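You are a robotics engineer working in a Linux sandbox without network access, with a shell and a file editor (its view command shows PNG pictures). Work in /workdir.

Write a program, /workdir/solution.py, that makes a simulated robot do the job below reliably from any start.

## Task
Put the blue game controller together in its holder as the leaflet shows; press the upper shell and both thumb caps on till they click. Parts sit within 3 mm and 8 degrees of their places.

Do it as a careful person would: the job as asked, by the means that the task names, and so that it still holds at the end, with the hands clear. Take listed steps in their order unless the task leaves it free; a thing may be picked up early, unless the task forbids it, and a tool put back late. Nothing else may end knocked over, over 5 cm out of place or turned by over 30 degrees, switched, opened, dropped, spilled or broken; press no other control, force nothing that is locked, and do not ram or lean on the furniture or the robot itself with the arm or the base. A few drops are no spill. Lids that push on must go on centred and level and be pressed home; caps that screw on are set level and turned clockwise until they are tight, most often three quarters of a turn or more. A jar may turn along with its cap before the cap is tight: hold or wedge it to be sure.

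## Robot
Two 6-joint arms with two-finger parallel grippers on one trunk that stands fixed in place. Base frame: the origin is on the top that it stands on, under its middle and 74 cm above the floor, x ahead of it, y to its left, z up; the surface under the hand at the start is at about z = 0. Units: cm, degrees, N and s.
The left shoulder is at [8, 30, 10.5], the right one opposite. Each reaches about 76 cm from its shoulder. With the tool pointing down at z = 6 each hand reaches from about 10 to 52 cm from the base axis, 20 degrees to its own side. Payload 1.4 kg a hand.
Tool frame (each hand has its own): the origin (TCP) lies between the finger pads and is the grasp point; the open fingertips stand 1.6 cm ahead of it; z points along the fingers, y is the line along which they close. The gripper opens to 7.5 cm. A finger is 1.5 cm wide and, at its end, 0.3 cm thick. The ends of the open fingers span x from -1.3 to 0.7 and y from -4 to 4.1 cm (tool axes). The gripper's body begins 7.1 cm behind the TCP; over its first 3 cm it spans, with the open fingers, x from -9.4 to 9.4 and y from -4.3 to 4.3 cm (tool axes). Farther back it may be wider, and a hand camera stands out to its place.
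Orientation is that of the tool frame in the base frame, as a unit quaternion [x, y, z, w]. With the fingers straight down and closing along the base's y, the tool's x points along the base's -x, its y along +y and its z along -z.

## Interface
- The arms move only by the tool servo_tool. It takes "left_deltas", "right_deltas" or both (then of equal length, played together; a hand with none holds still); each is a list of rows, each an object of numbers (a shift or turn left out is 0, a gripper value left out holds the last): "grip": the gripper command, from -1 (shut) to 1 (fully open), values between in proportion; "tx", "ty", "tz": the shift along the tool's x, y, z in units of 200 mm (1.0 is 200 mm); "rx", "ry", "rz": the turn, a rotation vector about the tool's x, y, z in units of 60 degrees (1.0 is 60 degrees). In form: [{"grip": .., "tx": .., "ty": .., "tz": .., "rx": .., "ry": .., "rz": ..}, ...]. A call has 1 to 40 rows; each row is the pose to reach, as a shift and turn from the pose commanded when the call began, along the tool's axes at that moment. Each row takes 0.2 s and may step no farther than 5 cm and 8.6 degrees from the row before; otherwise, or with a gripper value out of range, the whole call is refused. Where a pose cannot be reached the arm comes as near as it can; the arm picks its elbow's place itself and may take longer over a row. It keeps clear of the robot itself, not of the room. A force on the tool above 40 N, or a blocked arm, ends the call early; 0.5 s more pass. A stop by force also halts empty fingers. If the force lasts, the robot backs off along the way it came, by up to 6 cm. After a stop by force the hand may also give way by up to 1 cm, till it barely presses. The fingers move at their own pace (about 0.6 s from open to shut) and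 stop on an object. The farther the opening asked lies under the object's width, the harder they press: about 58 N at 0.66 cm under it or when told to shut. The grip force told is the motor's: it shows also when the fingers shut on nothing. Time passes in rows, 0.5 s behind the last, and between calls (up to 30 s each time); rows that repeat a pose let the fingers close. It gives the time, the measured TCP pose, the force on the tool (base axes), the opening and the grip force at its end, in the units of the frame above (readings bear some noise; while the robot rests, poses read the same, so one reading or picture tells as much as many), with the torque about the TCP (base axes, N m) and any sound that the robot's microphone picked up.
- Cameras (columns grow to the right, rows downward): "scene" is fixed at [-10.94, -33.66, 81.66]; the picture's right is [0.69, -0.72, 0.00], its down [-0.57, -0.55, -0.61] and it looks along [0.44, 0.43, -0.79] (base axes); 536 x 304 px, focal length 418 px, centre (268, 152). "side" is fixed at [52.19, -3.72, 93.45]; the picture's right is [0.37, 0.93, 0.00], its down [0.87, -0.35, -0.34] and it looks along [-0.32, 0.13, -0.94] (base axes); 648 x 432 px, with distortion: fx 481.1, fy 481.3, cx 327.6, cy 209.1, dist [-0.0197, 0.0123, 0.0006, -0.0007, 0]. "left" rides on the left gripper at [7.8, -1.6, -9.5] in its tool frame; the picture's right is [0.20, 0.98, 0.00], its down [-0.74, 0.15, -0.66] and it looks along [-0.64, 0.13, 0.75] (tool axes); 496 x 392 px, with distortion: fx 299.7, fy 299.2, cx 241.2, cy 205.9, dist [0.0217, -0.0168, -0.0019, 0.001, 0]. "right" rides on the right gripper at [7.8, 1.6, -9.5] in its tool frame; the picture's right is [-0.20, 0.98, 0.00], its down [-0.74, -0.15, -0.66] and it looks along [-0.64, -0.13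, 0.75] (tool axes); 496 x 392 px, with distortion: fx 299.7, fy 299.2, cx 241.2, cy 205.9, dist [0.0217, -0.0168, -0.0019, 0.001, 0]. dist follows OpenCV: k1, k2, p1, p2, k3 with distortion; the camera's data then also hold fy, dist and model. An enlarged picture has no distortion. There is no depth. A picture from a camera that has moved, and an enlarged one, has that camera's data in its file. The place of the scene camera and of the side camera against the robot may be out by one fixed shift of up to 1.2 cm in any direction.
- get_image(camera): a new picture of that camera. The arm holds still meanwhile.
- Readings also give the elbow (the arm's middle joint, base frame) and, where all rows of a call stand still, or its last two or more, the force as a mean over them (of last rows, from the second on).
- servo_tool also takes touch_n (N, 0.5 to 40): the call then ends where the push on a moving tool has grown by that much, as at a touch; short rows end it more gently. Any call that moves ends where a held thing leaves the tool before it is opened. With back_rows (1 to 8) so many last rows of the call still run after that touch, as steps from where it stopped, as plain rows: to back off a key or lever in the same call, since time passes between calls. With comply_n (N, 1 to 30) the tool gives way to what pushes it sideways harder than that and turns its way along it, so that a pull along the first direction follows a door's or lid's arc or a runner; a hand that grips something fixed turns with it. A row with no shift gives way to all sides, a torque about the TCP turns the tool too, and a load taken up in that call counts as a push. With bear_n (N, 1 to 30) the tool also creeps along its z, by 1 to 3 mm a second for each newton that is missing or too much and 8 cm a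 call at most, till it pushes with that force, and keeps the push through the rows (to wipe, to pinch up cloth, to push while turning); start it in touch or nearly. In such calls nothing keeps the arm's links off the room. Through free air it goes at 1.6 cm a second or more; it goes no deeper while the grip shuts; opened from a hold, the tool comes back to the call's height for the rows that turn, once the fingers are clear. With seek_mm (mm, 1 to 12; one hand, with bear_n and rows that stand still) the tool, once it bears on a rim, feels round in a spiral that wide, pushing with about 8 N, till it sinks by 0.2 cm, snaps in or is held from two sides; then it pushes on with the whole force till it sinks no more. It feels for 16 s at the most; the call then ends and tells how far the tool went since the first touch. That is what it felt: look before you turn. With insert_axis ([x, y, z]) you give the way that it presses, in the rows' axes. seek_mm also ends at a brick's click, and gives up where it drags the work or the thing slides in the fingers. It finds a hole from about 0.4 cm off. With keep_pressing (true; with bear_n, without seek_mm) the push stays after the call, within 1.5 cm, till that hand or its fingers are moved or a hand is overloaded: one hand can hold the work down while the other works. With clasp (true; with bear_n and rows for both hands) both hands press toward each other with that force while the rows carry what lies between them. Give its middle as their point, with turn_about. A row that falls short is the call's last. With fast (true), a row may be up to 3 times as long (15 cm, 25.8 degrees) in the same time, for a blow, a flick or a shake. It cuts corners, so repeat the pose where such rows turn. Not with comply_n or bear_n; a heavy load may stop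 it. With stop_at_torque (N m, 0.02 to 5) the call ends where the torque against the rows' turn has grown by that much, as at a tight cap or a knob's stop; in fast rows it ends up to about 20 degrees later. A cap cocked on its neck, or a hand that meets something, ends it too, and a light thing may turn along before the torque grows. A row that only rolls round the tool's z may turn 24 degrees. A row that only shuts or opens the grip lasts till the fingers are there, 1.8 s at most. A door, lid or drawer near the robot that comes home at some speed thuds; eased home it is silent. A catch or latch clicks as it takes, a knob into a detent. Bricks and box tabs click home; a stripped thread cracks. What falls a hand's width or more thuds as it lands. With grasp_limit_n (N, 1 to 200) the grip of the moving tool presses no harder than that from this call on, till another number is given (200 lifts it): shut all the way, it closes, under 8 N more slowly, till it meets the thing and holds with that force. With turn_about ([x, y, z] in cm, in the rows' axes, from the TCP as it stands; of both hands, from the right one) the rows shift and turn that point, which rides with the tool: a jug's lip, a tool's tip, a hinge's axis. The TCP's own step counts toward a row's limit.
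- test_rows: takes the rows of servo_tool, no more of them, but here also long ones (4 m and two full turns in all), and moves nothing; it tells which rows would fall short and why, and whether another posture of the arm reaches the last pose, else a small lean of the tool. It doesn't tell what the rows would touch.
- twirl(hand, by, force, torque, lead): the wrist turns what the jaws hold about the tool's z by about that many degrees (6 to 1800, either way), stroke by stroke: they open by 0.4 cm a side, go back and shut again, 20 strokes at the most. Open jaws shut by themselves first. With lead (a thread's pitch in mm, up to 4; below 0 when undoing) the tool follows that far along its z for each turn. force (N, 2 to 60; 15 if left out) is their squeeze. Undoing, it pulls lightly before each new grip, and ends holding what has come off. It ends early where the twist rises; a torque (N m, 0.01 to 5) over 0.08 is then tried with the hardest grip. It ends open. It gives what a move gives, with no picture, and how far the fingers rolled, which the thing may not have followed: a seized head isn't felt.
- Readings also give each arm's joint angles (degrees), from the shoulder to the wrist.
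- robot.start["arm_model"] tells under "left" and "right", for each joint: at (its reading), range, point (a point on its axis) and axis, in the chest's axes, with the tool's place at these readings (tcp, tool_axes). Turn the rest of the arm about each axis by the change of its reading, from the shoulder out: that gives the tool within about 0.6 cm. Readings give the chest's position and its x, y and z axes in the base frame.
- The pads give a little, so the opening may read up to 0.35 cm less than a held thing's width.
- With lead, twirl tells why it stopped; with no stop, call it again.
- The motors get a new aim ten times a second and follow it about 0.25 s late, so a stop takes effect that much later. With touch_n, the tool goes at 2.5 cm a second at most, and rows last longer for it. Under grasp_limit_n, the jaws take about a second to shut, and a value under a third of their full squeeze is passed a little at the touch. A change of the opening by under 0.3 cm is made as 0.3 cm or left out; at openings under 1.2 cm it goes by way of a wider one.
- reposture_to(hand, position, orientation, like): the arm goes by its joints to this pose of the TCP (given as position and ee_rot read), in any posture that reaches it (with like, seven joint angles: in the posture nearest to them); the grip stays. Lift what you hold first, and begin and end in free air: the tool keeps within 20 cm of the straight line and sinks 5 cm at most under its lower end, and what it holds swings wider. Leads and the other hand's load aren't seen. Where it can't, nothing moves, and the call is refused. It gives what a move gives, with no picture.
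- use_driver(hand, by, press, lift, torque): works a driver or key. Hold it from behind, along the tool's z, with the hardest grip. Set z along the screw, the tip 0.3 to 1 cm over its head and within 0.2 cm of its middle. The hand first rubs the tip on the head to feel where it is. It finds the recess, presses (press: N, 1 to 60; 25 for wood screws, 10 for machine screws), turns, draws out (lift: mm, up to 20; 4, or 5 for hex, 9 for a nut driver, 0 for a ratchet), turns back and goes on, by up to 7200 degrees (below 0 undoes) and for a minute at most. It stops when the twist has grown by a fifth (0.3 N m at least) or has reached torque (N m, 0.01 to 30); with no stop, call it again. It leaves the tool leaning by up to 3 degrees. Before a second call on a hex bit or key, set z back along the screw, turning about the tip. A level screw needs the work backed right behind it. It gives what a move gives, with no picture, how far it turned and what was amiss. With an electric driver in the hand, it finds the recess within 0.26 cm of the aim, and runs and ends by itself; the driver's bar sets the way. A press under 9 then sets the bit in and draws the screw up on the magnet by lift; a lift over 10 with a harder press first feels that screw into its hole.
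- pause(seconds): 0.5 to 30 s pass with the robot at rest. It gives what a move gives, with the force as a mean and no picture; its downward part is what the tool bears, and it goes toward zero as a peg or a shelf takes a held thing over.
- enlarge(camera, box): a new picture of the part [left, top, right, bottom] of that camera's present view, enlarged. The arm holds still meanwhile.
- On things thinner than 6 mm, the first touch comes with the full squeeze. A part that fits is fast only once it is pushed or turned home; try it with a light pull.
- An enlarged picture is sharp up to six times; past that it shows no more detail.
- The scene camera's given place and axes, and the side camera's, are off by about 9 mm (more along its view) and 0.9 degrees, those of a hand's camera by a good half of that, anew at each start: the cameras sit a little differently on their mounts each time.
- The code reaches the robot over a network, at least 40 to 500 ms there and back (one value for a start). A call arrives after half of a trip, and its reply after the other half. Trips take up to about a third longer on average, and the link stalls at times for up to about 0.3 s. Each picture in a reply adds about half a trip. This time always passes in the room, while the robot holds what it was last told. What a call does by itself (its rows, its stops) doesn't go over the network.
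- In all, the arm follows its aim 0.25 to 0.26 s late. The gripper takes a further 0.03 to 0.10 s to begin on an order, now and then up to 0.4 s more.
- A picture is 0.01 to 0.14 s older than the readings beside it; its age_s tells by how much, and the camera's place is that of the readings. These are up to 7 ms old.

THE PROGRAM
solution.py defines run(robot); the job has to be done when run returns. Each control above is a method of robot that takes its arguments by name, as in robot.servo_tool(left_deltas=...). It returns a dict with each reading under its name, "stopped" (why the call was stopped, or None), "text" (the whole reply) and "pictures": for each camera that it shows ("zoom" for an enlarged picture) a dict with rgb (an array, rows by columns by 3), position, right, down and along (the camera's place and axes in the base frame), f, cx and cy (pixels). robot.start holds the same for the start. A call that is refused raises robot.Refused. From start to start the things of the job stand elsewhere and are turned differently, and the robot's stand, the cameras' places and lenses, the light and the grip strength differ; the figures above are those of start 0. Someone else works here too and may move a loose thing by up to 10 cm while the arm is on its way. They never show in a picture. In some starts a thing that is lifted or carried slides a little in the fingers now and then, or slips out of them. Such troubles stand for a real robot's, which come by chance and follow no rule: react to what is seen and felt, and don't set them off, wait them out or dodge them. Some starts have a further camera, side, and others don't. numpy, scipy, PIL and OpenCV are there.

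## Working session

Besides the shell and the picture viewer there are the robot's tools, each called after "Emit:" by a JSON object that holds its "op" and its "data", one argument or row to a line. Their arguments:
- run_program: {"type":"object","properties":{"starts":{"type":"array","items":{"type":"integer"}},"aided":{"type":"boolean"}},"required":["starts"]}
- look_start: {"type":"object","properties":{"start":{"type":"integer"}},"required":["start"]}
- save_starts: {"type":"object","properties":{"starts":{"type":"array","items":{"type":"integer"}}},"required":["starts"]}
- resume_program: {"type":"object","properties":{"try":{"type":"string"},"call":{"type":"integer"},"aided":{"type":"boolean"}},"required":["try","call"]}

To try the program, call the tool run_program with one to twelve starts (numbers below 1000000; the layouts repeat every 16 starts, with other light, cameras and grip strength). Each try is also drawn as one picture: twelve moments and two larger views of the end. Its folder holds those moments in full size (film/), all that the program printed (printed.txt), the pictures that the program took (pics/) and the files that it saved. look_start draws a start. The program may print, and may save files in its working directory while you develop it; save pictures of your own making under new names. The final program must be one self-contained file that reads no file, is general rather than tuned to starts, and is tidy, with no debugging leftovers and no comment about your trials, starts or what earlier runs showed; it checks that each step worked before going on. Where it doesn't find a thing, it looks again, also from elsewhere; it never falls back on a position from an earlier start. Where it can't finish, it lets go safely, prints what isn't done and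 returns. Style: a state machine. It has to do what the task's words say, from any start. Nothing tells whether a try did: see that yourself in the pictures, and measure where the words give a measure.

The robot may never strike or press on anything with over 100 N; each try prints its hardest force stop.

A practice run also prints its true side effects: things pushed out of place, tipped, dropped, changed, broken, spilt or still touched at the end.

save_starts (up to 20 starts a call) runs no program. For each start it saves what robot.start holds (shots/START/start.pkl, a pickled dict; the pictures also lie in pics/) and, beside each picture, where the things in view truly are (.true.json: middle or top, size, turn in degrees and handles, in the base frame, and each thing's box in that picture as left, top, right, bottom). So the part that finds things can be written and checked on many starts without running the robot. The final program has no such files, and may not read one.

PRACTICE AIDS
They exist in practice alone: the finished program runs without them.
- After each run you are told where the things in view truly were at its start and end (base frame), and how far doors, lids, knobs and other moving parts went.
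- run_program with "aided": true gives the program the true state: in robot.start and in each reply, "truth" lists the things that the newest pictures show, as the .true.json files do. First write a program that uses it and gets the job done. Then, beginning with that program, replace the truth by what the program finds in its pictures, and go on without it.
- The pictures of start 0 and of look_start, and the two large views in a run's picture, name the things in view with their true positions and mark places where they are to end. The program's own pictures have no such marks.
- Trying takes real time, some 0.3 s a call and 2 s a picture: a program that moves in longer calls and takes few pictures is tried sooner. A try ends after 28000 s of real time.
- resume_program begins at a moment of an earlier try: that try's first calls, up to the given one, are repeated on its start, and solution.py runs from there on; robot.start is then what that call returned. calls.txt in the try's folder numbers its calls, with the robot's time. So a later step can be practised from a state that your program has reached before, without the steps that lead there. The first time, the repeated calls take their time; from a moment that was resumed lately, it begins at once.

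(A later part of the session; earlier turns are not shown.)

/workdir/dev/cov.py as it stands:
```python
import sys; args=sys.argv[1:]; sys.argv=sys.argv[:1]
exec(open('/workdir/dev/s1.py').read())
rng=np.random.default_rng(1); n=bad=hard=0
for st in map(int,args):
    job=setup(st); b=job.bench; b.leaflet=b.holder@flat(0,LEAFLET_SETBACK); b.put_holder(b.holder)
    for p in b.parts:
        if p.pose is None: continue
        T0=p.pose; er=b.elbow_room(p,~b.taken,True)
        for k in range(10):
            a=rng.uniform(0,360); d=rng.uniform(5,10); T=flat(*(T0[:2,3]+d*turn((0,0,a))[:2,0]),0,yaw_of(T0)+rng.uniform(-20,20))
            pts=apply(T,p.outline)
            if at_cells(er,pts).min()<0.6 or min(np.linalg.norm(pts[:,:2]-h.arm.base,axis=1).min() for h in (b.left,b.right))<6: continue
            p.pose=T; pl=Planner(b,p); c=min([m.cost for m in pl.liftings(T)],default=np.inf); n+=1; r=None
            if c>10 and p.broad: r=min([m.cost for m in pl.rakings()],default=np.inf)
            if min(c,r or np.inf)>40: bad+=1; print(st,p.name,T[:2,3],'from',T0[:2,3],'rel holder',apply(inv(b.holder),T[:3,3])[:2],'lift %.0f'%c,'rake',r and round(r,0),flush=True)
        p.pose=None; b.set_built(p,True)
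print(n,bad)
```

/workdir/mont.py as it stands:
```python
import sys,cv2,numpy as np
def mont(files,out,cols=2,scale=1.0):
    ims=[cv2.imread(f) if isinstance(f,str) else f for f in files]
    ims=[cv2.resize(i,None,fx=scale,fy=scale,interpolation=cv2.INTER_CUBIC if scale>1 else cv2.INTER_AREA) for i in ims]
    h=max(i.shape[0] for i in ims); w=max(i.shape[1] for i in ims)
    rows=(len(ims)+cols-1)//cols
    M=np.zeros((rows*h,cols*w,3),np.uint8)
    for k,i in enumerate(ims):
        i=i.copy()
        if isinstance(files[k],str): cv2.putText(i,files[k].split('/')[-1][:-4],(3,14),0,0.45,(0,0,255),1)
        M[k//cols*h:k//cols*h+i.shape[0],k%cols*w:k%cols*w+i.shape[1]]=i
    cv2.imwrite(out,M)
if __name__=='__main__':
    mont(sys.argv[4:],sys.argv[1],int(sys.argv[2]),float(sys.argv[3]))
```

```bash
cd /workdir && ./lgc 044_start54 481 535 150 | grep -v "left$\|right$" | head -20; ./lgc 044_start54 481 535 150 | grep locate | head -30; ./lg 044_start51 '#\|miss\|reckoned\|== \(plan\|approach\|come_down\|grasp\|next\|search\|recover\)\|found' 170 | head -60
```

```text
[481 1059s] #208 sight_holder assembly score 0.58 n 1459 at [36.59 12.54 0.01] yaw -89.0 tilt 0.3 moved [-0.01 0.01 0.01 0.23 0.13 0.23] 
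[484 1075s] #211 sight_holder assembly score 0.60 n 544 at [37.18 13.31 -0.93] yaw -89.3 tilt 1.5 moved [ 0.59 -0.37 -0.93 1.46 0.51 -0.07] 
[487 1098s] #214 sight_holder assembly score 0.58 n 933 at [36.23 11.26 0.52] yaw -88.9 tilt 2.6 moved [-0.05 0.24 0.52 -1.75 -1.93 3.39] 
[488 1113s] #217 sight_holder assembly score 0.52 n 144 at [37.19 14.61 0.4 ] yaw -88.5 tilt 1.2 moved [-0.36 -0.29 0.4 1.14 -0.31 0.76] 
[489 1116s] #219 sight_holder assembly score 0.58 n 169 at [34.48 11.26 0.34] yaw -89.8 tilt 0.2 moved [-0.17 -0.14 0.34 -0. 0.2 -0.5 ] 
[492 1132s] #221 sight_holder assembly score 0.59 n 299 at [36.96 12.96 0.01] yaw -89.8 tilt 0.4 moved [-0.13 -0.03 0.01 0.07 -0.37 -0.57] 
[495 1148s] #224 sight_holder assembly score 0.61 n 420 at [36.79 13.26 -1.45] yaw -88.8 tilt 3.1 moved [ 0.81 -0.9 -1.45 2.04 2.31 0.42] 
[511 1215s] #233 sight_holder assembly score 0.71 n 310 at [37.43 11.12 1.16] yaw -89.4 tilt 1.9 moved [-0.79 -0.17 1.16 -0.03 -1.93 -3.12] 
[514 1231s] #236 sight_holder assembly score 0.57 n 409 at [37.63 13.86 -1. ] yaw -89.8 tilt 0.8 moved [ 1.03 0.04 -1. -0.13 0.78 -0.54] 
[517 1246s] #239 sight_holder assembly score 0.56 n 734 at [37.61 11.68 -0.5 ] yaw -88.7 tilt 0.9 moved [-0.16 -0.38 -0.5 0.61 0.7 0.56] 
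[534 1298s] #250 sight_holder assembly score 0.52 n 135 at [36.41 12.17 0.25] yaw -88.9 tilt 0.8 moved [-0.19 -0.35 0.25 0.6 -0.54 0.4 ] 
[535 1300s] #252 sight_holder assembly score 0.58 n 165 at [36.56 12.51 0.15] yaw -89.4 tilt 0.1 moved [-0.04 -0.01 0.15 -0.06 0.13 -0.12] 
[535 1300s] == plan board (t 0)
[535 1300s] == review board (t 0)
[0 1s] == find_holder red motor (t 0)
[8 36s] == take_bearings red motor (t 0)
[13 48s] leaflet [ 1.5 16.22 0. 0. 0. 0.48]
[13 48s] == survey red motor (t 0)
[56 302s] move left red motor cost 1.6 (90, 1.98, [0.0, 0.0]) open 3.6 tool yaw -90 tilt 0 from [43.94 24.53 0. ] tilt 0 spot None 
[60 313s] move left red motor cost 1.5 (90, 1.98, [0.0, 0.0]) open 3.6 tool yaw -90 tilt 0 from [43.75 24.18 -0. ] tilt 0 spot None AT
[71 324s] == carry red motor (t 115)
[72 327s] DROP red motor at [35.23 28.2 6.86] holder frame [-5.93 -1.47 6.86]
[74 329s] PRINT red motor: the held thing left the tool
[81 333s] PRINT red motor: slipped out of the fingers
[88 386s] move left red motor cost 16.7 (0, np.float64(1.99), [0.0, 0.0]) open 3.6 tool yaw -67 tilt 0 from [40.29 27.01 1.54] tilt 92 spot (array([28.42, 6.81]), -127, 9
[93 424s] move left red motor cost 14.1 (0, np.float64(1.99), [0.0, 0.0]) open 3.6 tool yaw -66 tilt 0 from [40.14 26.76 1.57] tilt 89 spot (array([25.93, 6.82]), -126, 8
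[107 445s] == set_aside red motor (t 164)
[119 464s] == review red motor (t 176)
[119 474s] move left red motor cost 10.3 (0, np.float64(2.33), [0.0, 0.0]) open 3.9 tool yaw 54 tilt 0 from [25.97 6.76 0.99] tilt 89 spot (array([13.95, 7.03]), 114, 89)
[123 502s] move left red motor cost 12.8 (0, np.float64(2.59), [0.0, 0.0]) open 3.5 tool yaw 56 tilt 0 from [25.85 6.8 1.29] tilt 100 spot (array([27.42, 16.37]), 176, 10
[134 520s] == set_aside red motor (t 198)
[144 534s] move left red motor cost 4.4 (0, np.float64(1.99), [0.0, 0.0]) open 3.6 tool yaw 86 tilt 30 from [27.56 16.32 1.29] tilt 100 spot (array([27.24, 10.46]), 31, 2
[148 554s] move left red motor cost 0.5 (0, np.float64(1.99), [0.0, 0.0]) open 3.6 tool yaw 87 tilt 30 from [27.57 15.83 1.02] tilt 91 spot (array([27.32, 10.31]), 30, 18
[162 566s] == set_aside red motor (t 227)
[172 581s] move left red motor cost 0.2 (90, 1.98, [0.0, 0.0]) open 3.6 tool yaw -30 tilt 0 from [27.5 9.96 0. ] tilt 0 spot None 
[176 587s] move left red motor cost -2.3 (90, 1.98, [0.0, 0.0]) open 3.6 tool yaw -30 tilt 0 from [27.25 10.52 -0. ] tilt 0 spot None AT
[188 602s] == carry red motor (t 253)
[192 608s] PRINT red motor: the holder doesn't show as it should
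[200 616s] == set_aside red motor (t 259)
[212 628s] == review red motor (t 271)
[212 630s] move left red motor cost -0.5 (90, 1.98, [0.0, 0.0]) open 3.6 tool yaw 15 tilt 0 from [27.59 9.98 0. ] tilt 0 spot None AT
[216 634s] move left red motor cost -1.7 (90, 1.98, [0.0, 0.0]) open 3.6 tool yaw 30 tilt 0 from [27.55 9.99 0. ] tilt 0 spot None AT
[230 649s] == carry red motor (t 284)
[234 657s] PRINT red motor: the holder doesn't show as it should
[242 666s] == set_aside red motor (t 291)
[252 677s] == review red motor (t 302)
[252 677s] move left red motor cost -0.8 (90, 1.98, [0.0, 0.0]) open 3.6 tool yaw -75 tilt 0 from [27.55 17.49 0. ] tilt 0 spot None AT
[256 682s] move left red motor cost -2.4 (90, 1.98, [0.0, 0.0]) open 3.6 tool yaw -60 tilt 0 from [27.53 17.54 0. ] tilt 0 spot None AT
[267 693s] == carry red motor (t 313)
[271 701s] PRINT red motor: the holder doesn't show as it should
[279 708s] == set_aside red motor (t 319)
[290 720s] == review red motor (t 331)
[290 721s] move left red motor cost -0.8 (90, 1.98, [0.0, 0.0]) open 3.6 tool yaw -75 tilt 0 from [27.67 17.42 0. ] tilt 0 spot None AT
[294 726s] move left red motor cost -2.4 (90, 1.98, [0.0, 0.0]) open 3.6 tool yaw -60 tilt 0 from [27.65 17.47 -0. ] tilt 0 spot None AT
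[308 738s] == carry red motor (t 344)
[312 744s] PRINT red motor: the holder doesn't show as it should
[320 750s] == set_aside red motor (t 350)
[329 760s] == review red motor (t 360)
[329 761s] move left red motor cost -0.8 (90, 1.98, [0.0, 0.0]) open 3.6 tool yaw -75 tilt 0 from [27.51 17.38 0. ] tilt 0 spot None AT
[333 765s] move left red motor cost -2.4 (90, 1.98, [0.0, 0.0]) open 3.6 tool yaw -60 tilt 0 from [27.49 17.44 -0. ] tilt 0 spot None AT
[347 775s] == carry red motor (t 374)
[351 781s] PRINT red motor: the holder doesn't show as it should
[359 789s] == set_aside red motor (t 380)
[369 799s] == review red motor (t 391)
[369 800s] move left red motor cost -0.8 (90, 1.98, [0.0, 0.0]) open 3.6 tool yaw -75 tilt 0 from [27.5 17.42 0. ] tilt 0 spot None AT
[373 804s] move left red motor cost -2.4 (90, 1.98, [0.0, 0.0]) open 3.6 tool yaw -60 tilt 0 from [27.5 17.49 0. ] tilt 0 spot None AT
[386 814s] == carry red motor (t 403)
[390 822s] PRINT red motor: the holder doesn't show as it should
[398 829s] == set_aside red motor (t 410)
[408 840s] == review red motor (t 421)
[408 841s] move left red motor cost -0.8 (90, 1.98, [0.0, 0.0]) open 3.6 tool yaw -75 tilt 0 from [27.49 17.54 0. ] tilt 0 spot None AT
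[412 845s] move left red motor cost -2.4 (90, 1.98, [0.0, 0.0]) open 3.6 tool yaw -60 tilt 0 from [27.47 17.61 -0. ] tilt 0 spot None AT
[423 855s] == carry red motor (t 432)
[427 862s] PRINT red motor: the holder doesn't show as it should
```

```bash
cd /workdir && ./lgc 044_start51 88 108 170; ./lgc 044_start51 188 193 170; cd runs/044_start51; python3 ../../mont.py /tmp/a.png 2 0.8 $(ls f/*come_down*.jpg | sed -n 4,6p) $(ls f/*fit_held*.jpg | sed -n 2p) $(ls f/*measure*.jpg | head -1)
```

```text
[88 376s] #69 locate red motor score 0.69 n 189 at [40.29 27.01 1.54] yaw -157.1 tilt 91.6 moved [ -0.08 -0.24 -0.36 -1.23 -1.03 -16.84] left
[88 376s] == plan red motor (t 0)
[88 386s] move left red motor cost 16.7 (0, np.float64(1.99), [0.0, 0.0]) open 3.6 tool yaw -67 tilt 0 from [40.29 27.01 1.54] tilt 92 spot (array([28.42, 6.81]), -127, 9
[88 386s] == approach red motor (t 0)
[91 393s] #70 sight_holder assembly score 0.69 n 1041 at [36.61 22.31 -0.09] yaw -90.5 tilt 0.7 moved [ 0.09 -0.2 -0.09 -0.73 -0.01 0.07] 
[92 410s] #71 locate red motor score 0.61 n 204 at [40.14 26.76 1.57] yaw -156.1 tilt 89.2 moved [ 0.28 -0.05 -0.32 0.83 0.15 13.96] left
[93 424s] move left red motor cost 14.1 (0, np.float64(1.99), [0.0, 0.0]) open 3.6 tool yaw -66 tilt 0 from [40.14 26.76 1.57] tilt 89 spot (array([25.93, 6.82]), -126, 8
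[94 425s] == come_down red motor (t 0)
[96 428s] #73 come_down red motor score 0.55 n 455 at [40.05 26.88 1.87] yaw -155.6 tilt 86.5 moved [-0.09 0.12 0.29 2.44 1.08 0.55] 
[98 431s] #74 come_down red motor score 0.55 n 438 at [40.04 26.91 1.87] yaw -155.6 tilt 85.9 moved [-0.02 0.03 0. 0.5 0.23 0.03] 
[100 434s] #75 come_down red motor score 0.53 n 429 at [40.09 26.86 1.81] yaw -155.4 tilt 87.0 moved [ 0.05 -0.05 -0.06 -0.95 -0.44 0.15] 
[104 436s] == grasp red motor (t 157)
[106 443s] #76 fit_held red motor score 0.51 n 380 at [40.28 26.71 1.69] yaw -155.0 tilt 88.1 moved [-0.09 -0.29 -0.12 -0.95 -0.5 1.01] 
[107 445s] == set_aside red motor (t 164)
[188 602s] == carry red motor (t 253)
[192 606s] #101 fit_held red motor score 0.61 n 330 at [34.41 28.13 5.68] yaw -91.0 tilt 0.6 moved [ 0.01 -0. -0.01 -0.18 -0.25 0. ] 
[192 608s] #102 measure assembly score 0.09 n 1282 at [38.78 24.1 -0.21] yaw -90.9 tilt 1.8 moved [ 0.41 0.15 -0.21 -0.15 1.75 -0.36] 
[192 608s] PRINT red motor: the holder doesn't show as it should
[192 608s] == recover red motor (t 0)
```

View /tmp/a.png

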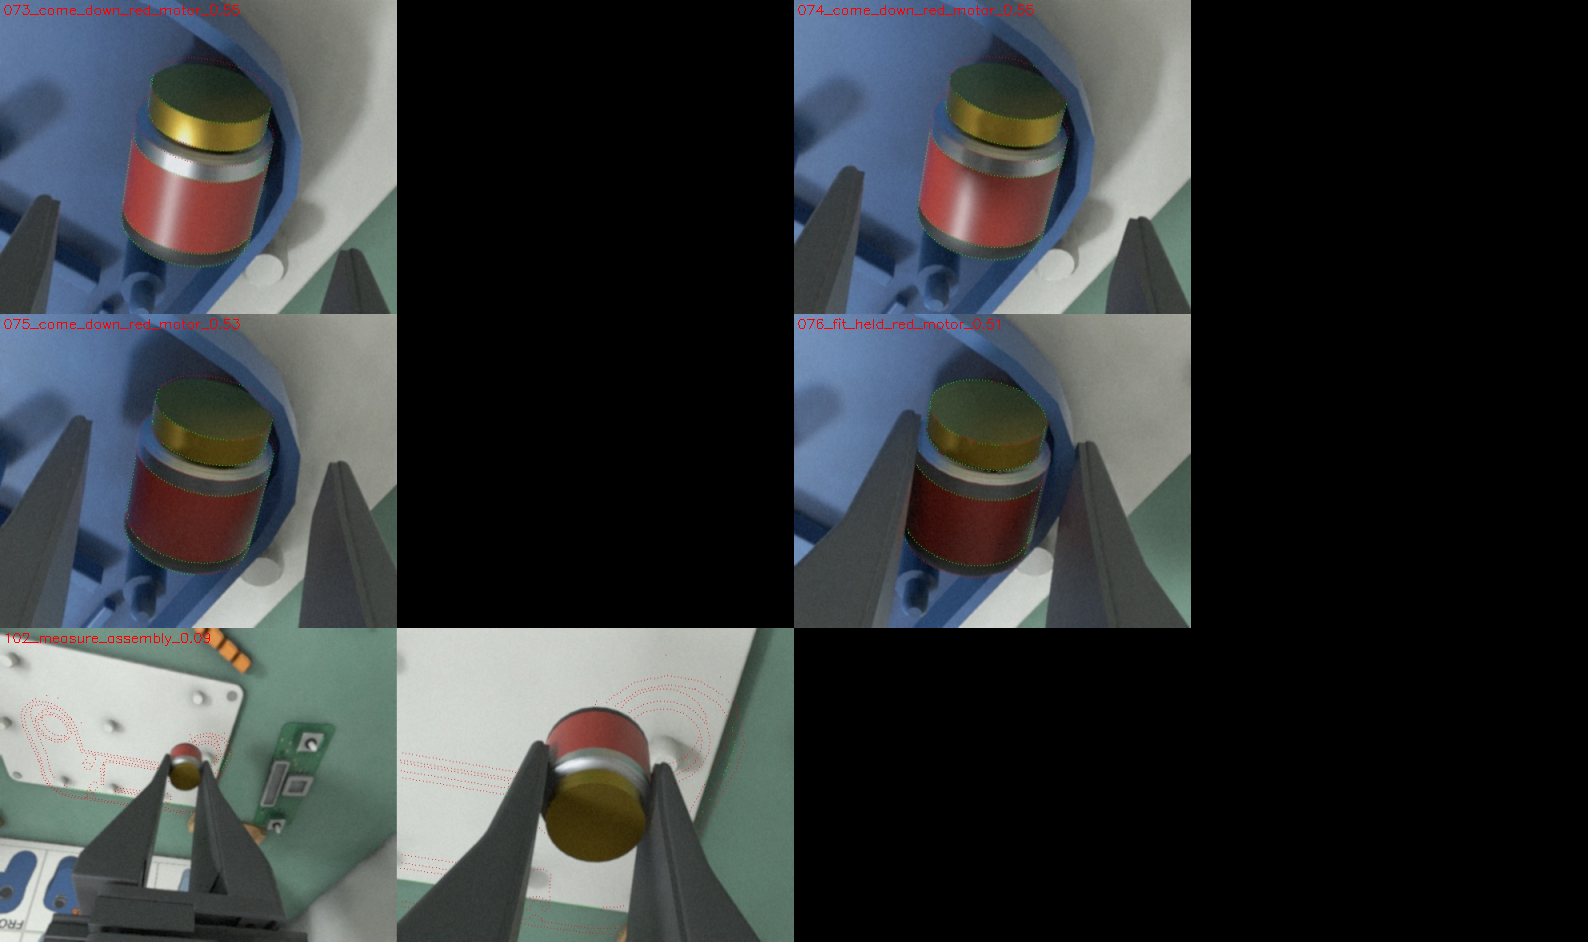

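```bash
cd /workdir && cat src/f_room.py; ./lg 044_start62 '#\|miss\|reckoned\|== \(plan\|approach\|come_down\|grasp\|next\|recover\)\|found' 170 | head -40
```

```text
# ---------------------------------------------------------------- what is in the way

class Solid:
    """A convex obstacle: the hull of some corners."""

    def __init__(self, corners):
        planes = np.unique(ConvexHull(corners).equations.round(5), axis=0)
        self.normals, self.offsets = planes[:, :3], -planes[:, 3]

    def gaps(self, points):
        return (points @ self.normals.T - self.offsets).max(-1)

    def hides(self, eye, points, margin):
        """Whether the line of sight to each point comes closer than `margin`."""
        outside = self.normals @ eye - self.offsets - margin
        rate = (points - eye) @ self.normals.T
        share = -outside / np.where(np.abs(rate) < 1e-6, 1e-6, rate)
        enters = np.where(rate <= -1e-6, share, 0).max(-1)
        leaves = np.where(rate > -1e-6, share, 1).min(-1)
        return np.maximum(enters, 0) < np.minimum(leaves, 1)


class Relief:
    """A placed mesh as an obstacle that follows its shape as seen from above."""

    STEP, CORNER, SHAPE = 0.2, np.array([-13.0, -10.0, 0.0]), np.array([131, 101, 36])

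    def __init__(self, mesh, T):
        self.to_local = inv(T)
        self.heights = np.full(self.SHAPE[:2], -1.0, np.float32)
        faces = mesh.points[mesh.faces]
        for face in faces[np.argsort(faces[..., 2].max(1))]:
            cv2.fillConvexPoly(self.heights, self.index(face)[:, [1, 0]].copy(), face[:, 2].max())
        outside = self.STEP * np.arange(self.SHAPE[2]) > self.heights[..., None]
        self.distance = self.STEP * (ndimage.distance_transform_edt(outside) - ndimage.distance_transform_edt(~outside))

    def index(self, local):
        return np.clip(np.round((local - self.CORNER) / self.STEP), 0, self.SHAPE - 1).astype(np.int32)

    def gaps(self, points):
        local = apply(self.to_local, points)
        index = self.index(local)
        beyond = np.linalg.norm(local - self.CORNER - self.STEP * index, axis=1)
        return np.where(beyond < self.STEP, self.distance[tuple(index.T)], np.hypot(self.distance[tuple(index.T)], beyond))

    def height(self, point):
        """How high a thing rests that lies about a point."""
        around = self.index(apply(self.to_local, point) + np.c_[circle(0.8), np.zeros(20)])
        return max(float(np.median(self.heights[around[:, 0], around[:, 1]])), 0.0)


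def block(T, low, high):
    return Solid(apply(T, list(itertools.product(*zip(low, high)))))


def bounds(mesh, T):
    """The box round a placed mesh, drawn down into the table."""
    corners = apply(T, list(itertools.product(*zip(mesh.points.min(0), mesh.points.max(0)))))
    return Solid(np.vstack([corners, corners - (0, 0, 5)]))


def furniture(holder, leaflet):
    """The fixed things of the station, which is laid out round the holder: its leaflet and the next
    station's, the side wall, and the robot's camera pole.  A leaflet that wasn't seen is given more room."""
    def stand(T, margin):
        section = [(-2 - margin, -5), (10.8 - margin, 26.5), (20, 26.5), (20, -5)]
        return Solid(apply(T, [(x, y, z) for x in (-21 - margin, 21 + margin) for y, z in section]))

    own = stand(holder @ flat(0, LEAFLET_SETBACK), 1.0) if leaflet is None else stand(leaflet, 0.0)
    return [own, stand(holder @ flat(62, LEAFLET_SETBACK), 1.0),
            block(holder, (-60, -99, -9), (-33.5, 99, 150)), block(np.eye(4), (-4.5, -4.5, -9), (4.5, 4.5, 40))]


def lowest_tip(tool, opening):
    return apply(tool, [(x, y * opening / 2, FINGER_TIP) for x in (0.7, -0.44) for y in (1, -1)])[:, 2].min()


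def gripper_solids(tool, opening):
    fingers = np.split(apply(tool, finger_mesh(opening).points), 2)
    return [Solid(finger) for finger in fingers] + [block(tool, (-9.4, -6.2, -12), (0.2, 6.2, -6))]


class Room:
    """Judges poses and finds routes for one hand, while the other one waits at home."""

    def __init__(self, hand, other_hand, fixed, loose):
        self.hand, self.arm, self.fixed, self.loose = hand, hand.arm, fixed, loose
        self.other = other_hand.arm.balls(other_hand.home_joints, FULL_OPENING)[::2]
        self.base = Solid([(x, y, z) for x, y in circle(5.0, *self.arm.base, 10) for z in (-5, 18)])

    def gaps(self, joints, tool, opening):
        """The least gaps in cm to the fixed and to the loose things."""
        balls = self.arm.balls(joints, opening, tool)
        apart = cdist(balls[:, :3], self.other[:, :3]) - balls[:, 3:] - self.other[:, 3]
        above = (balls[:, 2] - balls[:, 3])[balls[:, 3] > 0]
        fixed, loose = ([(thing.gaps(balls[:, :3]) - balls[:, 3]).min() for thing in things]
                        for things in (self.fixed, self.loose))
        own_base = (self.base.gaps(balls[LINK_BALLS:, :3]) - balls[LINK_BALLS:, 3]).min()
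        return min([apart.min() - 2, above.min() + 1, own_base] + fixed), min([9.0] + loose)

    def cost(self, tool, opening, rise):
        """How awkward it is to come down on a tool pose from `rise` above it; inf if it can't be done."""
        total = 0.0
        for T in (tool, backed(tool, rise)):
            joints = self.arm.solve(T)
            if joints is None:
                return np.inf
            fixed, loose = self.gaps(joints, T, opening)
            if fixed < -0.3 or lowest_tip(T, opening) < 0.1:
                return np.inf
            spare = np.minimum(joints - self.arm.range[:, 0], self.arm.range[:, 1] - joints).min()
            total += (max(3.0 - fixed, 0) ** 3 + 60 * (fixed < 0.3) + 20 * max(0.8 - loose, 0) ** 2
                      + (max(12 - spare, 0) / 5) ** 2 + (joints[-1] / 120) ** 2 + (max(20 - joints[2], 0) / 5) ** 2)
        return total

    def leg(self, first, second):
        """Poses and joint angles on the way between two (pose, joints) stops, at an even climb."""
        (A, a), (B, b) = first, second
        count = 1
        while True:
            shares = np.arange(count + 1) / count
            joints = [a + share * (b - a) for share in shares]
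            poses = [self.arm.chain(q)[0] for q in joints]
            ends = step_between(poses[0], A), step_between(poses[-1], B)
            poses = [nudged(T, ends[0] + share * (ends[1] - ends[0])) for T, share in zip(poses, shares)]
            for T, share in zip(poses, shares):
                T[2, 3] = A[2, 3] + share * (B[2, 3] - A[2, 3])
            steps = [step_between(S, T) for S, T in zip(poses, poses[1:])]
            excess = max(max(norm(s[:3]) / 3.5, norm(s[3:]) / 7.5) for s in steps)
            if excess <= 1:
                return list(zip(poses, joints))[1:]
            count = int(count * excess) + 1

    def detours(self, ends):
        """Lists of poses by way of which the hand may go between two (pose, joints) stops."""
        height = max(T[2, 3] for T, _ in ends)
        bearings = [self.arm.bearing(T) for T, _ in ends]
        rolls = [joints[-1] for _, joints in ends]
        yield []
        for radius in (34, 28, 40):
            first, last = (self.waypoint(radius, bearing, roll, height) for bearing, roll in zip(bearings, rolls))
            yield from ([first], [last], [first, last])
            for bearing in (np.mean(bearings), -20, -40):
                yield [self.waypoint(radius, bearing, 0, height)]
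                yield [first, *(self.waypoint(radius, bearing, roll, height) for roll in rolls), last]
        for distance, direction in itertools.product((5, 10), range(0, 360, 45)):
            first, last = (pose(turn((0, 0, direction))[:, 0] * distance) @ T for T, _ in ends)
            yield from ([first], [last], [first, last])

    def route(self, goal, opening):
        """Poses that lead to the goal clear of the fixed things, or None."""
        ends = [(self.hand.pose, self.hand.joints), (goal, self.arm.solve(goal, margin=0.0))]
        if ends[1][1] is None:
            return None
        wanted = min([1.8] + [self.gaps(joints, T, opening)[0] for T, joints in ends]) - 0.3
        best, widest = None, min(wanted - 0.3, 0.3)
        for detour in self.detours(ends):
            stops = [ends[0], *((T, self.arm.solve(T, margin=0.0)) for T in detour), ends[1]]
            if any(joints is None for _, joints in stops):
                continue
            way = [step for pair in zip(stops, stops[1:]) for step in self.leg(*pair)]
            gap = min(self.gaps(joints, T, opening)[0] for T, joints in way)
            if gap > widest:
                best, widest = [T for T, _ in way], gap
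            if widest >= wanted:
                break
        return best

    def waypoint(self, radius, bearing, roll, height):
        """The tool pointing straight down from a wrist at this radius and bearing."""
        wrist = apply(inv(self.arm.tool), self.arm.points[-1])
        return (flat(*self.arm.base, height, bearing) @ flat(radius, yaw=roll * self.arm.axes[-1, 2])
                @ DOWN @ pose((-wrist[0], -wrist[1], 0)))



[0 0s] == find_holder red motor (t 0)
[8 13s] == take_bearings red motor (t 0)
[13 21s] leaflet [ 0.4 17.48 0. 0. 0. 1. ]
[13 21s] == survey red motor (t 0)
[43 228s] move left red motor cost 0.0 (90, 1.98, [0.0, 0.0]) open 3.6 tool yaw -45 tilt 0 from [23.6 7.78 0. ] tilt 0 spot None 
[47 235s] move left red motor cost -2.5 (90, 1.98, [0.0, 0.0]) open 3.6 tool yaw -45 tilt 0 from [23.54 7.88 -0. ] tilt 0 spot None AT
[61 252s] == carry red motor (t 82)
[62 253s] DROP red motor at [29.39 13.57 6.77] holder frame [ 3.7 -7.28 6.77]
[64 256s] PRINT red motor: the held thing left the tool
[71 261s] PRINT red motor: slipped out of the fingers
[71 261s] == search red motor (t 90)
[109 628s] == review red motor (t 0)
[109 633s] move left red motor cost 9.6 (0, np.float64(2.32), [0.0, 0.0]) open 3.9 tool yaw -13 tilt 0 from [ 4.6 17.8 1.01] tilt 91 spot (array([25.78, 13.34]), -43, 91)
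[110 638s] SAYS ["left hand out of reach, approached as far as the arm can: row 10 (row 10: the arm would meet the robot's body; short by 0.8 cm and 3.0 degrees)"]
[111 639s] SAYS ["left hand out of reach, approached as far as the arm can: row 1 (row 1: the arm would meet the robot's body; short by 0.5 cm and 2.0 degrees)"]
[113 661s] move left red motor cost 7.5 (0, np.float64(2.31), [0.0, 0.0]) open 3.9 tool yaw -13 tilt 15 from [ 5.2 17.91 1. ] tilt 90 spot (array([20.27, 8.62]), -14, 90)
[114 675s] move left red motor cost 11.6 (0, np.float64(2.31), [0.0, 0.0]) open 3.9 tool yaw -13 tilt 15 from [ 5.2 17.91 1. ] tilt 90 spot (array([25.79, 13.33]), -44, 9
[115 679s] SAYS ["left hand out of reach, approached as far as the arm can: row 1 (row 1: the arm would meet the robot's body; short by 1.4 cm and 5.0 degrees)"]
[116 679s] SAYS ["left hand out of reach, approached as far as the arm can: row 1 (row 1: the arm would meet the robot's body; short by 0.4 cm and 7.0 degrees)"]
[118 704s] move left red motor cost 10.1 (0, np.float64(2.31), [0.0, 0.0]) open 3.9 tool yaw -14 tilt 15 from [ 5.2 17.91 1. ] tilt 90 spot (array([25.79, 13.33]), -44, 9
[119 715s] move left red motor cost 11.7 (0, np.float64(2.31), [0.0, 0.0]) open 3.9 tool yaw 166 tilt 0 from [ 5.2 17.91 1. ] tilt 90 spot (array([24.21, 11.67]), 136, 90
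[119 718s] PRINT red motor: no free way
[125 734s] move left red motor cost 16.8 (0, np.float64(2.31), [0.0, 0.0]) open 3.9 tool yaw 166 tilt 30 from [ 5.2 17.91 1. ] tilt 90 spot (array([25.83, 6.71]), -134, 9
[125 735s] PRINT red motor: no free way
[131 758s] move left red motor cost 20.7 (0, np.float64(2.31), [0.0, 0.0]) open 3.9 tool yaw -14 tilt 15 from [ 5.2 17.91 1. ] tilt 90 spot (array([20.27, 8.62]), -14, 90
[132 761s] SAYS ["left hand out of reach, approached as far as the arm can: row 1 (row 1: the arm would meet the robot's body; short by 0.8 cm and 5.0 degrees)"]
[133 761s] SAYS ["left hand out of reach, approached as far as the arm can: row 1 (row 1: the arm would meet the robot's body; short by 1.3 cm and 8.0 degrees)"]
[135 777s] move left red motor cost 19.2 (0, np.float64(2.31), [0.0, 0.0]) open 3.9 tool yaw -13 tilt 15 from [ 5.2 17.91 1. ] tilt 90 spot (array([20.27, 8.62]), -13, 90
[136 788s] move left red motor cost 22.9 (0, np.float64(2.31), [0.0, 0.0]) open 3.9 tool yaw 167 tilt 15 from [ 5.2 17.91 1. ] tilt 90 spot (array([24.21, 11.66]), 137, 9
[137 798s] SAYS ["left hand out of reach, approached as far as the arm can: row 36 (row 36: the arm would meet the robot's body; short by 0.7 cm and 4.0 degrees)"]
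[138 798s] SAYS ["left hand out of reach, approached as far as the arm can: row 1 (row 1: the arm would meet the robot's body; short by 0.9 cm and 5.0 degrees)"]
[140 816s] move left red motor cost 17.4 (0, np.float64(2.31), [0.0, 0.0]) open 3.9 tool yaw 166 tilt 0 from [ 4.98 17.65 1. ] tilt 90 spot (array([24.19, 11.68]), 136, 9
[141 828s] move left red motor cost 24.9 (0, np.float64(2.31), [0.0, 0.0]) open 3.9 tool yaw -14 tilt 27 from [ 4.98 17.65 1. ] tilt 90 spot (array([25.81, 13.32]), -44, 
[141 830s] PRINT red motor: no free way
[147 842s] move left red motor cost 26.2 (0, np.float64(2.31), [0.0, 0.0]) open 3.9 tool yaw 166 tilt 15 from [ 4.98 17.65 1. ] tilt 90 spot (array([24.19, 11.68]), 136, 
[151 858s] move left red motor cost 25.0 (0, np.float64(2.3), [0.0, 0.0]) open 3.9 tool yaw 166 tilt 15 from [ 4.98 17.66 1. ] tilt 90 spot (array([24.2 , 11.68]), 136, 9
[152 866s] move left red motor cost 29.0 (0, np.float64(2.3), [0.0, 0.0]) open 3.9 tool yaw -14 tilt 30 from [ 4.98 17.66 1. ] tilt 90 spot (array([24.18, 10.8 ]), 46, 90
[156 883s] move left red motor cost 21.2 (0, np.float64(2.34), [0.0, 0.0]) open 3.9 tool yaw -13 tilt 30 from [ 4.83 17.87 0.99] tilt 89 spot (array([24.17, 10.79]), 47, 
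[157 897s] move left red motor cost 31.2 (0, np.float64(2.34), [0.0, 0.0]) open 3.9 tool yaw 167 tilt 30 from [ 4.83 17.87 0.99] tilt 89 spot (array([20.83, 4.21]), -133,
[157 900s] PRINT red motor: no free way
```

```bash
cd /workdir && cat src/a_head.py; sed -n 1,200p src/b_mesh.py | grep -n "def \|class "; for s in 22 58; do grep -B6 -A3 STOP runs/044_start$s/log.txt | cut -c1-170; done
```

```text
"""Assemble the blue game controller in its holder.

Every part is known as a small coloured mesh.  The hand cameras fit these meshes to the
edges in their pictures, which tells where a part lies, how it sits in the fingers and
where its seat is.  A state machine fetches, seats and checks one part after the other.
Units: cm, degrees, N.  Poses are 4x4 matrices.
"""
import contextlib
import itertools

import cv2
import numpy as np
from scipy import ndimage
from scipy.linalg import block_diag
from scipy.spatial import ConvexHull
from scipy.spatial.distance import cdist
from scipy.spatial.transform import Rotation


# ---------------------------------------------------------------- poses

def pose(position=(0, 0, 0), rotation=None):
    T = np.eye(4)
    T[:3, 3] = position
    if rotation is not None:
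        T[:3, :3] = rotation
    return T


def turn(vector):
    """Rotation matrix of a rotation vector given in degrees."""
    return cv2.Rodrigues(np.radians(np.asarray(vector, float)))[0]


def turn_vector(rotation):
    return Rotation.from_matrix(rotation[:3, :3]).as_rotvec(degrees=True)


def flat(x=0.0, y=0.0, z=0.0, yaw=0.0):
    return pose((x, y, z), turn((0, 0, yaw)))


def inv(T):
    return pose(-T[:3, :3].T @ T[:3, 3], T[:3, :3].T)


def apply(T, points):
    return np.asarray(points, float) @ T[:3, :3].T + T[:3, 3]


def yaw_of(T):
    return np.degrees(np.arctan2(T[1, 0] - T[0, 1], T[0, 0] + T[1, 1]))


def tilt_of(T):
    return np.degrees(np.arccos(np.clip(T[2, 2], -1, 1)))


def wrap(angle, period=360.0):
    return (angle + period / 2) % period - period / 2


def norm(vector):
    return float(np.linalg.norm(vector))


def nudged(T, step):
    """T shifted by step[:3] and turned about its own origin by step[3:]."""
    return pose(T[:3, 3] + step[:3], turn(step[3:]) @ T[:3, :3])


def angle_between(A, B):
    return norm(turn_vector(inv(A) @ B))


def step_between(A, B):
    """The step that nudges A onto B."""
    return np.r_[B[:3, 3] - A[:3, 3], turn_vector(B[:3, :3] @ A[:3, :3].T)]


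3:def circle(radius, x=0.0, y=0.0, corners=20):
9:def oblong(length, width, x=0.0, y=0.0, radius=0.0):
19:def cross(length, width, x=0.0, y=0.0):
26:def inset(outline, by):
33:def triangulate(outline):
35:    def area(a, b, c):
55:class Mesh:
61:    def __init__(self):
68:    def loft(self, colour, *rings, kind=SOLID):
91:    def prism(self, colour, outline, foot, top):
94:    def patch(self, colour, outline, height, kind=SOLID):
98:def joined(placed):
[593 1354s]    #256 sight_holder assembly score 0.75 n 368 at [36.98 11.75  0.02] yaw -89.6 tilt 2.1 moved [ 0.09 -0.22  0.02 -1.1  -1.78 -0.11] 
[594 1366s]    #257 locate left thumb cap score 0.69 n 121 at [33.43  8.51  0.92] yaw 171.2 tilt 68.7 moved [ 0.2  -0.53 -0.69 20.19 -7.3  13.09] left
[595 1370s]   move left left thumb cap cost 53.4 (0, np.float64(2.01), [0.0, 0.0]) open 2.9 tool yaw -96 tilt 36 from [33.43  8.51  0.92] tilt 69 spot (array([25.32,  6.7
[596 1370s] == come_down left thumb cap (t 0)
[598 1372s]    #259 come_down left thumb cap score 0.62 n 237 at [33.55  8.48  1.08] yaw 172.2 tilt 68.4 moved [ 0.12 -0.02  0.17  0.22 -0.58  1.42] 
[600 1375s]    #260 come_down left thumb cap score 0.64 n 221 at [33.41  8.42  1.07] yaw 172.5 tilt 67.9 moved [-0.14 -0.06 -0.01  0.55 -0.2   0.39] 
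[601 1379s]   STOP stopped in row 4 (left hand): the force on the tool passed its limit at 40 N (the readings are from after the stop); the commanded pose is now the meas
[601 1379s]   SAYS ['stopped in row 4 (left hand): the force on the tool passed its limit at 40 N (the readings are from after the stop); the commanded pose is now the me
[601 1379s] PRINT left thumb cap: stopped in row 4 (left hand): the force on the tool passed its limit at 40 N (the readings are from after the stop); the commanded pose 
[601 1379s] == recover left thumb cap (t 732)
[277 942s]    #149 measure assembly score 0.76 n 1671 at [36.72 12.22 -0.01] yaw -89.4 tilt 0.2 moved [ 0.05  0.03 -0.01  0.08 -0.14  0.07] 
[277 942s]   miss [-0.05 -0.    0.59  0.33  0.02 -0.14] F [ 4.3 -1.5  0.6] grip [-0.01  0.04  0.03 -0.13  0.22  0.25] err [-0.01  0.02  0.1  -0.68 -1.48  2.12]
[281 947s]    #150 fit_held battery score 0.80 n 598 at [38.46 12.12  0.98] yaw -89.3 tilt 0.1 moved [-0.04 -0.    0.05 -0.17  0.36 -0.1 ] 
[281 949s]    #151 measure assembly score 0.74 n 1731 at [36.66 12.17 -0.01] yaw -89.4 tilt 0.1 moved [-0.01 -0.02 -0.01 -0.08 -0.03  0.05] 
[281 949s]   miss [ 0.01 -0.06  0.07  0.01  0.07  0.06] F [1.7 0.4 3.1] grip [-0.    0.02  0.05 -0.49  0.05  0.15] err [-0.01  0.03  0.11 -0.62 -1.42  2.08]
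[281 949s] == release battery (t 0)
[283 953s]   STOP stopped in row 1 (left hand): the force on the tool passed its limit at 40 N (the readings are from after the stop); the commanded pose is now the measu
[283 953s]   SAYS ['stopped in row 1 (left hand): the force on the tool passed its limit at 40 N (the readings are from after the stop); the commanded pose is now the mea
[285 954s] == inspect battery (t 435)
[288 958s]    #152 sight_seat assembly score 0.71 n 1944 at [36.66 12.28 -0.  ] yaw -89.3 tilt 0.1 moved [-0.01  0.09 -0.    0.09  0.01  0.12] 
```

```bash
cd /workdir && cat dev/sub.py && python3 -V && grep -n "built" src/*.py dev/tail.py dev/ck.py dev/s1.py dev/cov.py dev/t20.py | grep -v "^src/j_job\|^src/h_bench" ; sed -n 55,109p src/b_mesh.py
```

```text
def sub(f,a,b):
    f='/workdir/src/'+f; s=open(f).read(); assert s.count(a)==1,(f,a,s.count(a)); open(f,'w').write(s.replace(a,b))
A,M,C,F,E,R,G,B,P,J='a_head.py b_mesh.py c_models.py d_fit.py e_arm.py f_room.py g_parts.py h_bench.py i_plan.py j_job.py'.split()
Python 3.13.15
dev/tail.py:89:    d=dict(state=name,calls=D.calls,holder=b.holder,built={k:T for k,(_,T) in b.built.items()},free=b.free,taken=b.taken,poses=[p.pose for p in b.parts],parts=[{k:getattr(p,k) for k in ('fallen','shifted','failed_grasps','false_places','setbacks','moves','approaches','pressings')} for p in b.parts],clicks=job.link.clicks,
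dev/tail.py:98:    for k,T in d['built'].items(): b.built[k]=(P[k].mesh,P[k].seat) if k in P else b.built[k]
dev/s1.py:26:        p.pose=None; b.set_built(p,True)
dev/cov.py:16:        p.pose=None; b.set_built(p,True)
class Mesh:
    """Coloured triangles, and the lines between them that may show as edges.

    A line of sight that passes both mouths of a hole goes on through all pierced faces.
    """

    def __init__(self):
        self.points = np.zeros((0, 3))
        self.faces = np.zeros((0, 3), int)
        self.colours = np.zeros((0, 3))
        self.kinds = np.zeros(0, int)
        self.lines = np.zeros((0, 2), int)

    def loft(self, colour, *rings, kind=SOLID):
        """Skin rings of (outline, height[, colour from here on]) and close both ends."""
        n = len(rings[0][0])
        here = np.arange(n)
        after = (here + 1) % n
        for k, (outline, height, *paint) in enumerate(rings):
            colour = paint[0] if paint else colour
            first = len(self.points)
            self.points = np.vstack([self.points, np.c_[outline, np.broadcast_to(height, n)]])
            lines = [np.c_[here, after]]
            if k < len(rings) - 1:
                faces = np.vstack([np.c_[here, after, after + n], np.c_[here, after + n, here + n]])
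                lines.append(np.c_[here, here + n])
            else:
                faces = np.array(triangulate(outline))
            if k == 0 and len(rings) > 1:
                faces = np.vstack([faces, np.array(triangulate(outline))[:, ::-1]])
            self.faces = np.vstack([self.faces, faces + first])
            self.lines = np.vstack([self.lines, np.vstack(lines) + first])
            self.colours = np.vstack([self.colours, np.tile(colour, (len(faces), 1))])
            self.kinds = np.r_[self.kinds, np.full(len(faces), kind)]
        return self

    def prism(self, colour, outline, foot, top):
        return self.loft(colour, (outline, foot), (outline, top))

    def patch(self, colour, outline, height, kind=SOLID):
        return self.loft(colour, (outline, height + 0.002), kind=kind)


def joined(placed):
    """One mesh out of several (mesh, pose) pairs."""
    whole = Mesh()
    for mesh, T in placed:
        whole.faces = np.vstack([whole.faces, mesh.faces + len(whole.points)])
        whole.lines = np.vstack([whole.lines, mesh.lines + len(whole.points)])
        whole.colours = np.vstack([whole.colours, mesh.colours])
        whole.kinds = np.r_[whole.kinds, mesh.kinds]
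        whole.points = np.vstack([whole.points, apply(T, mesh.points)])
    return whole
```

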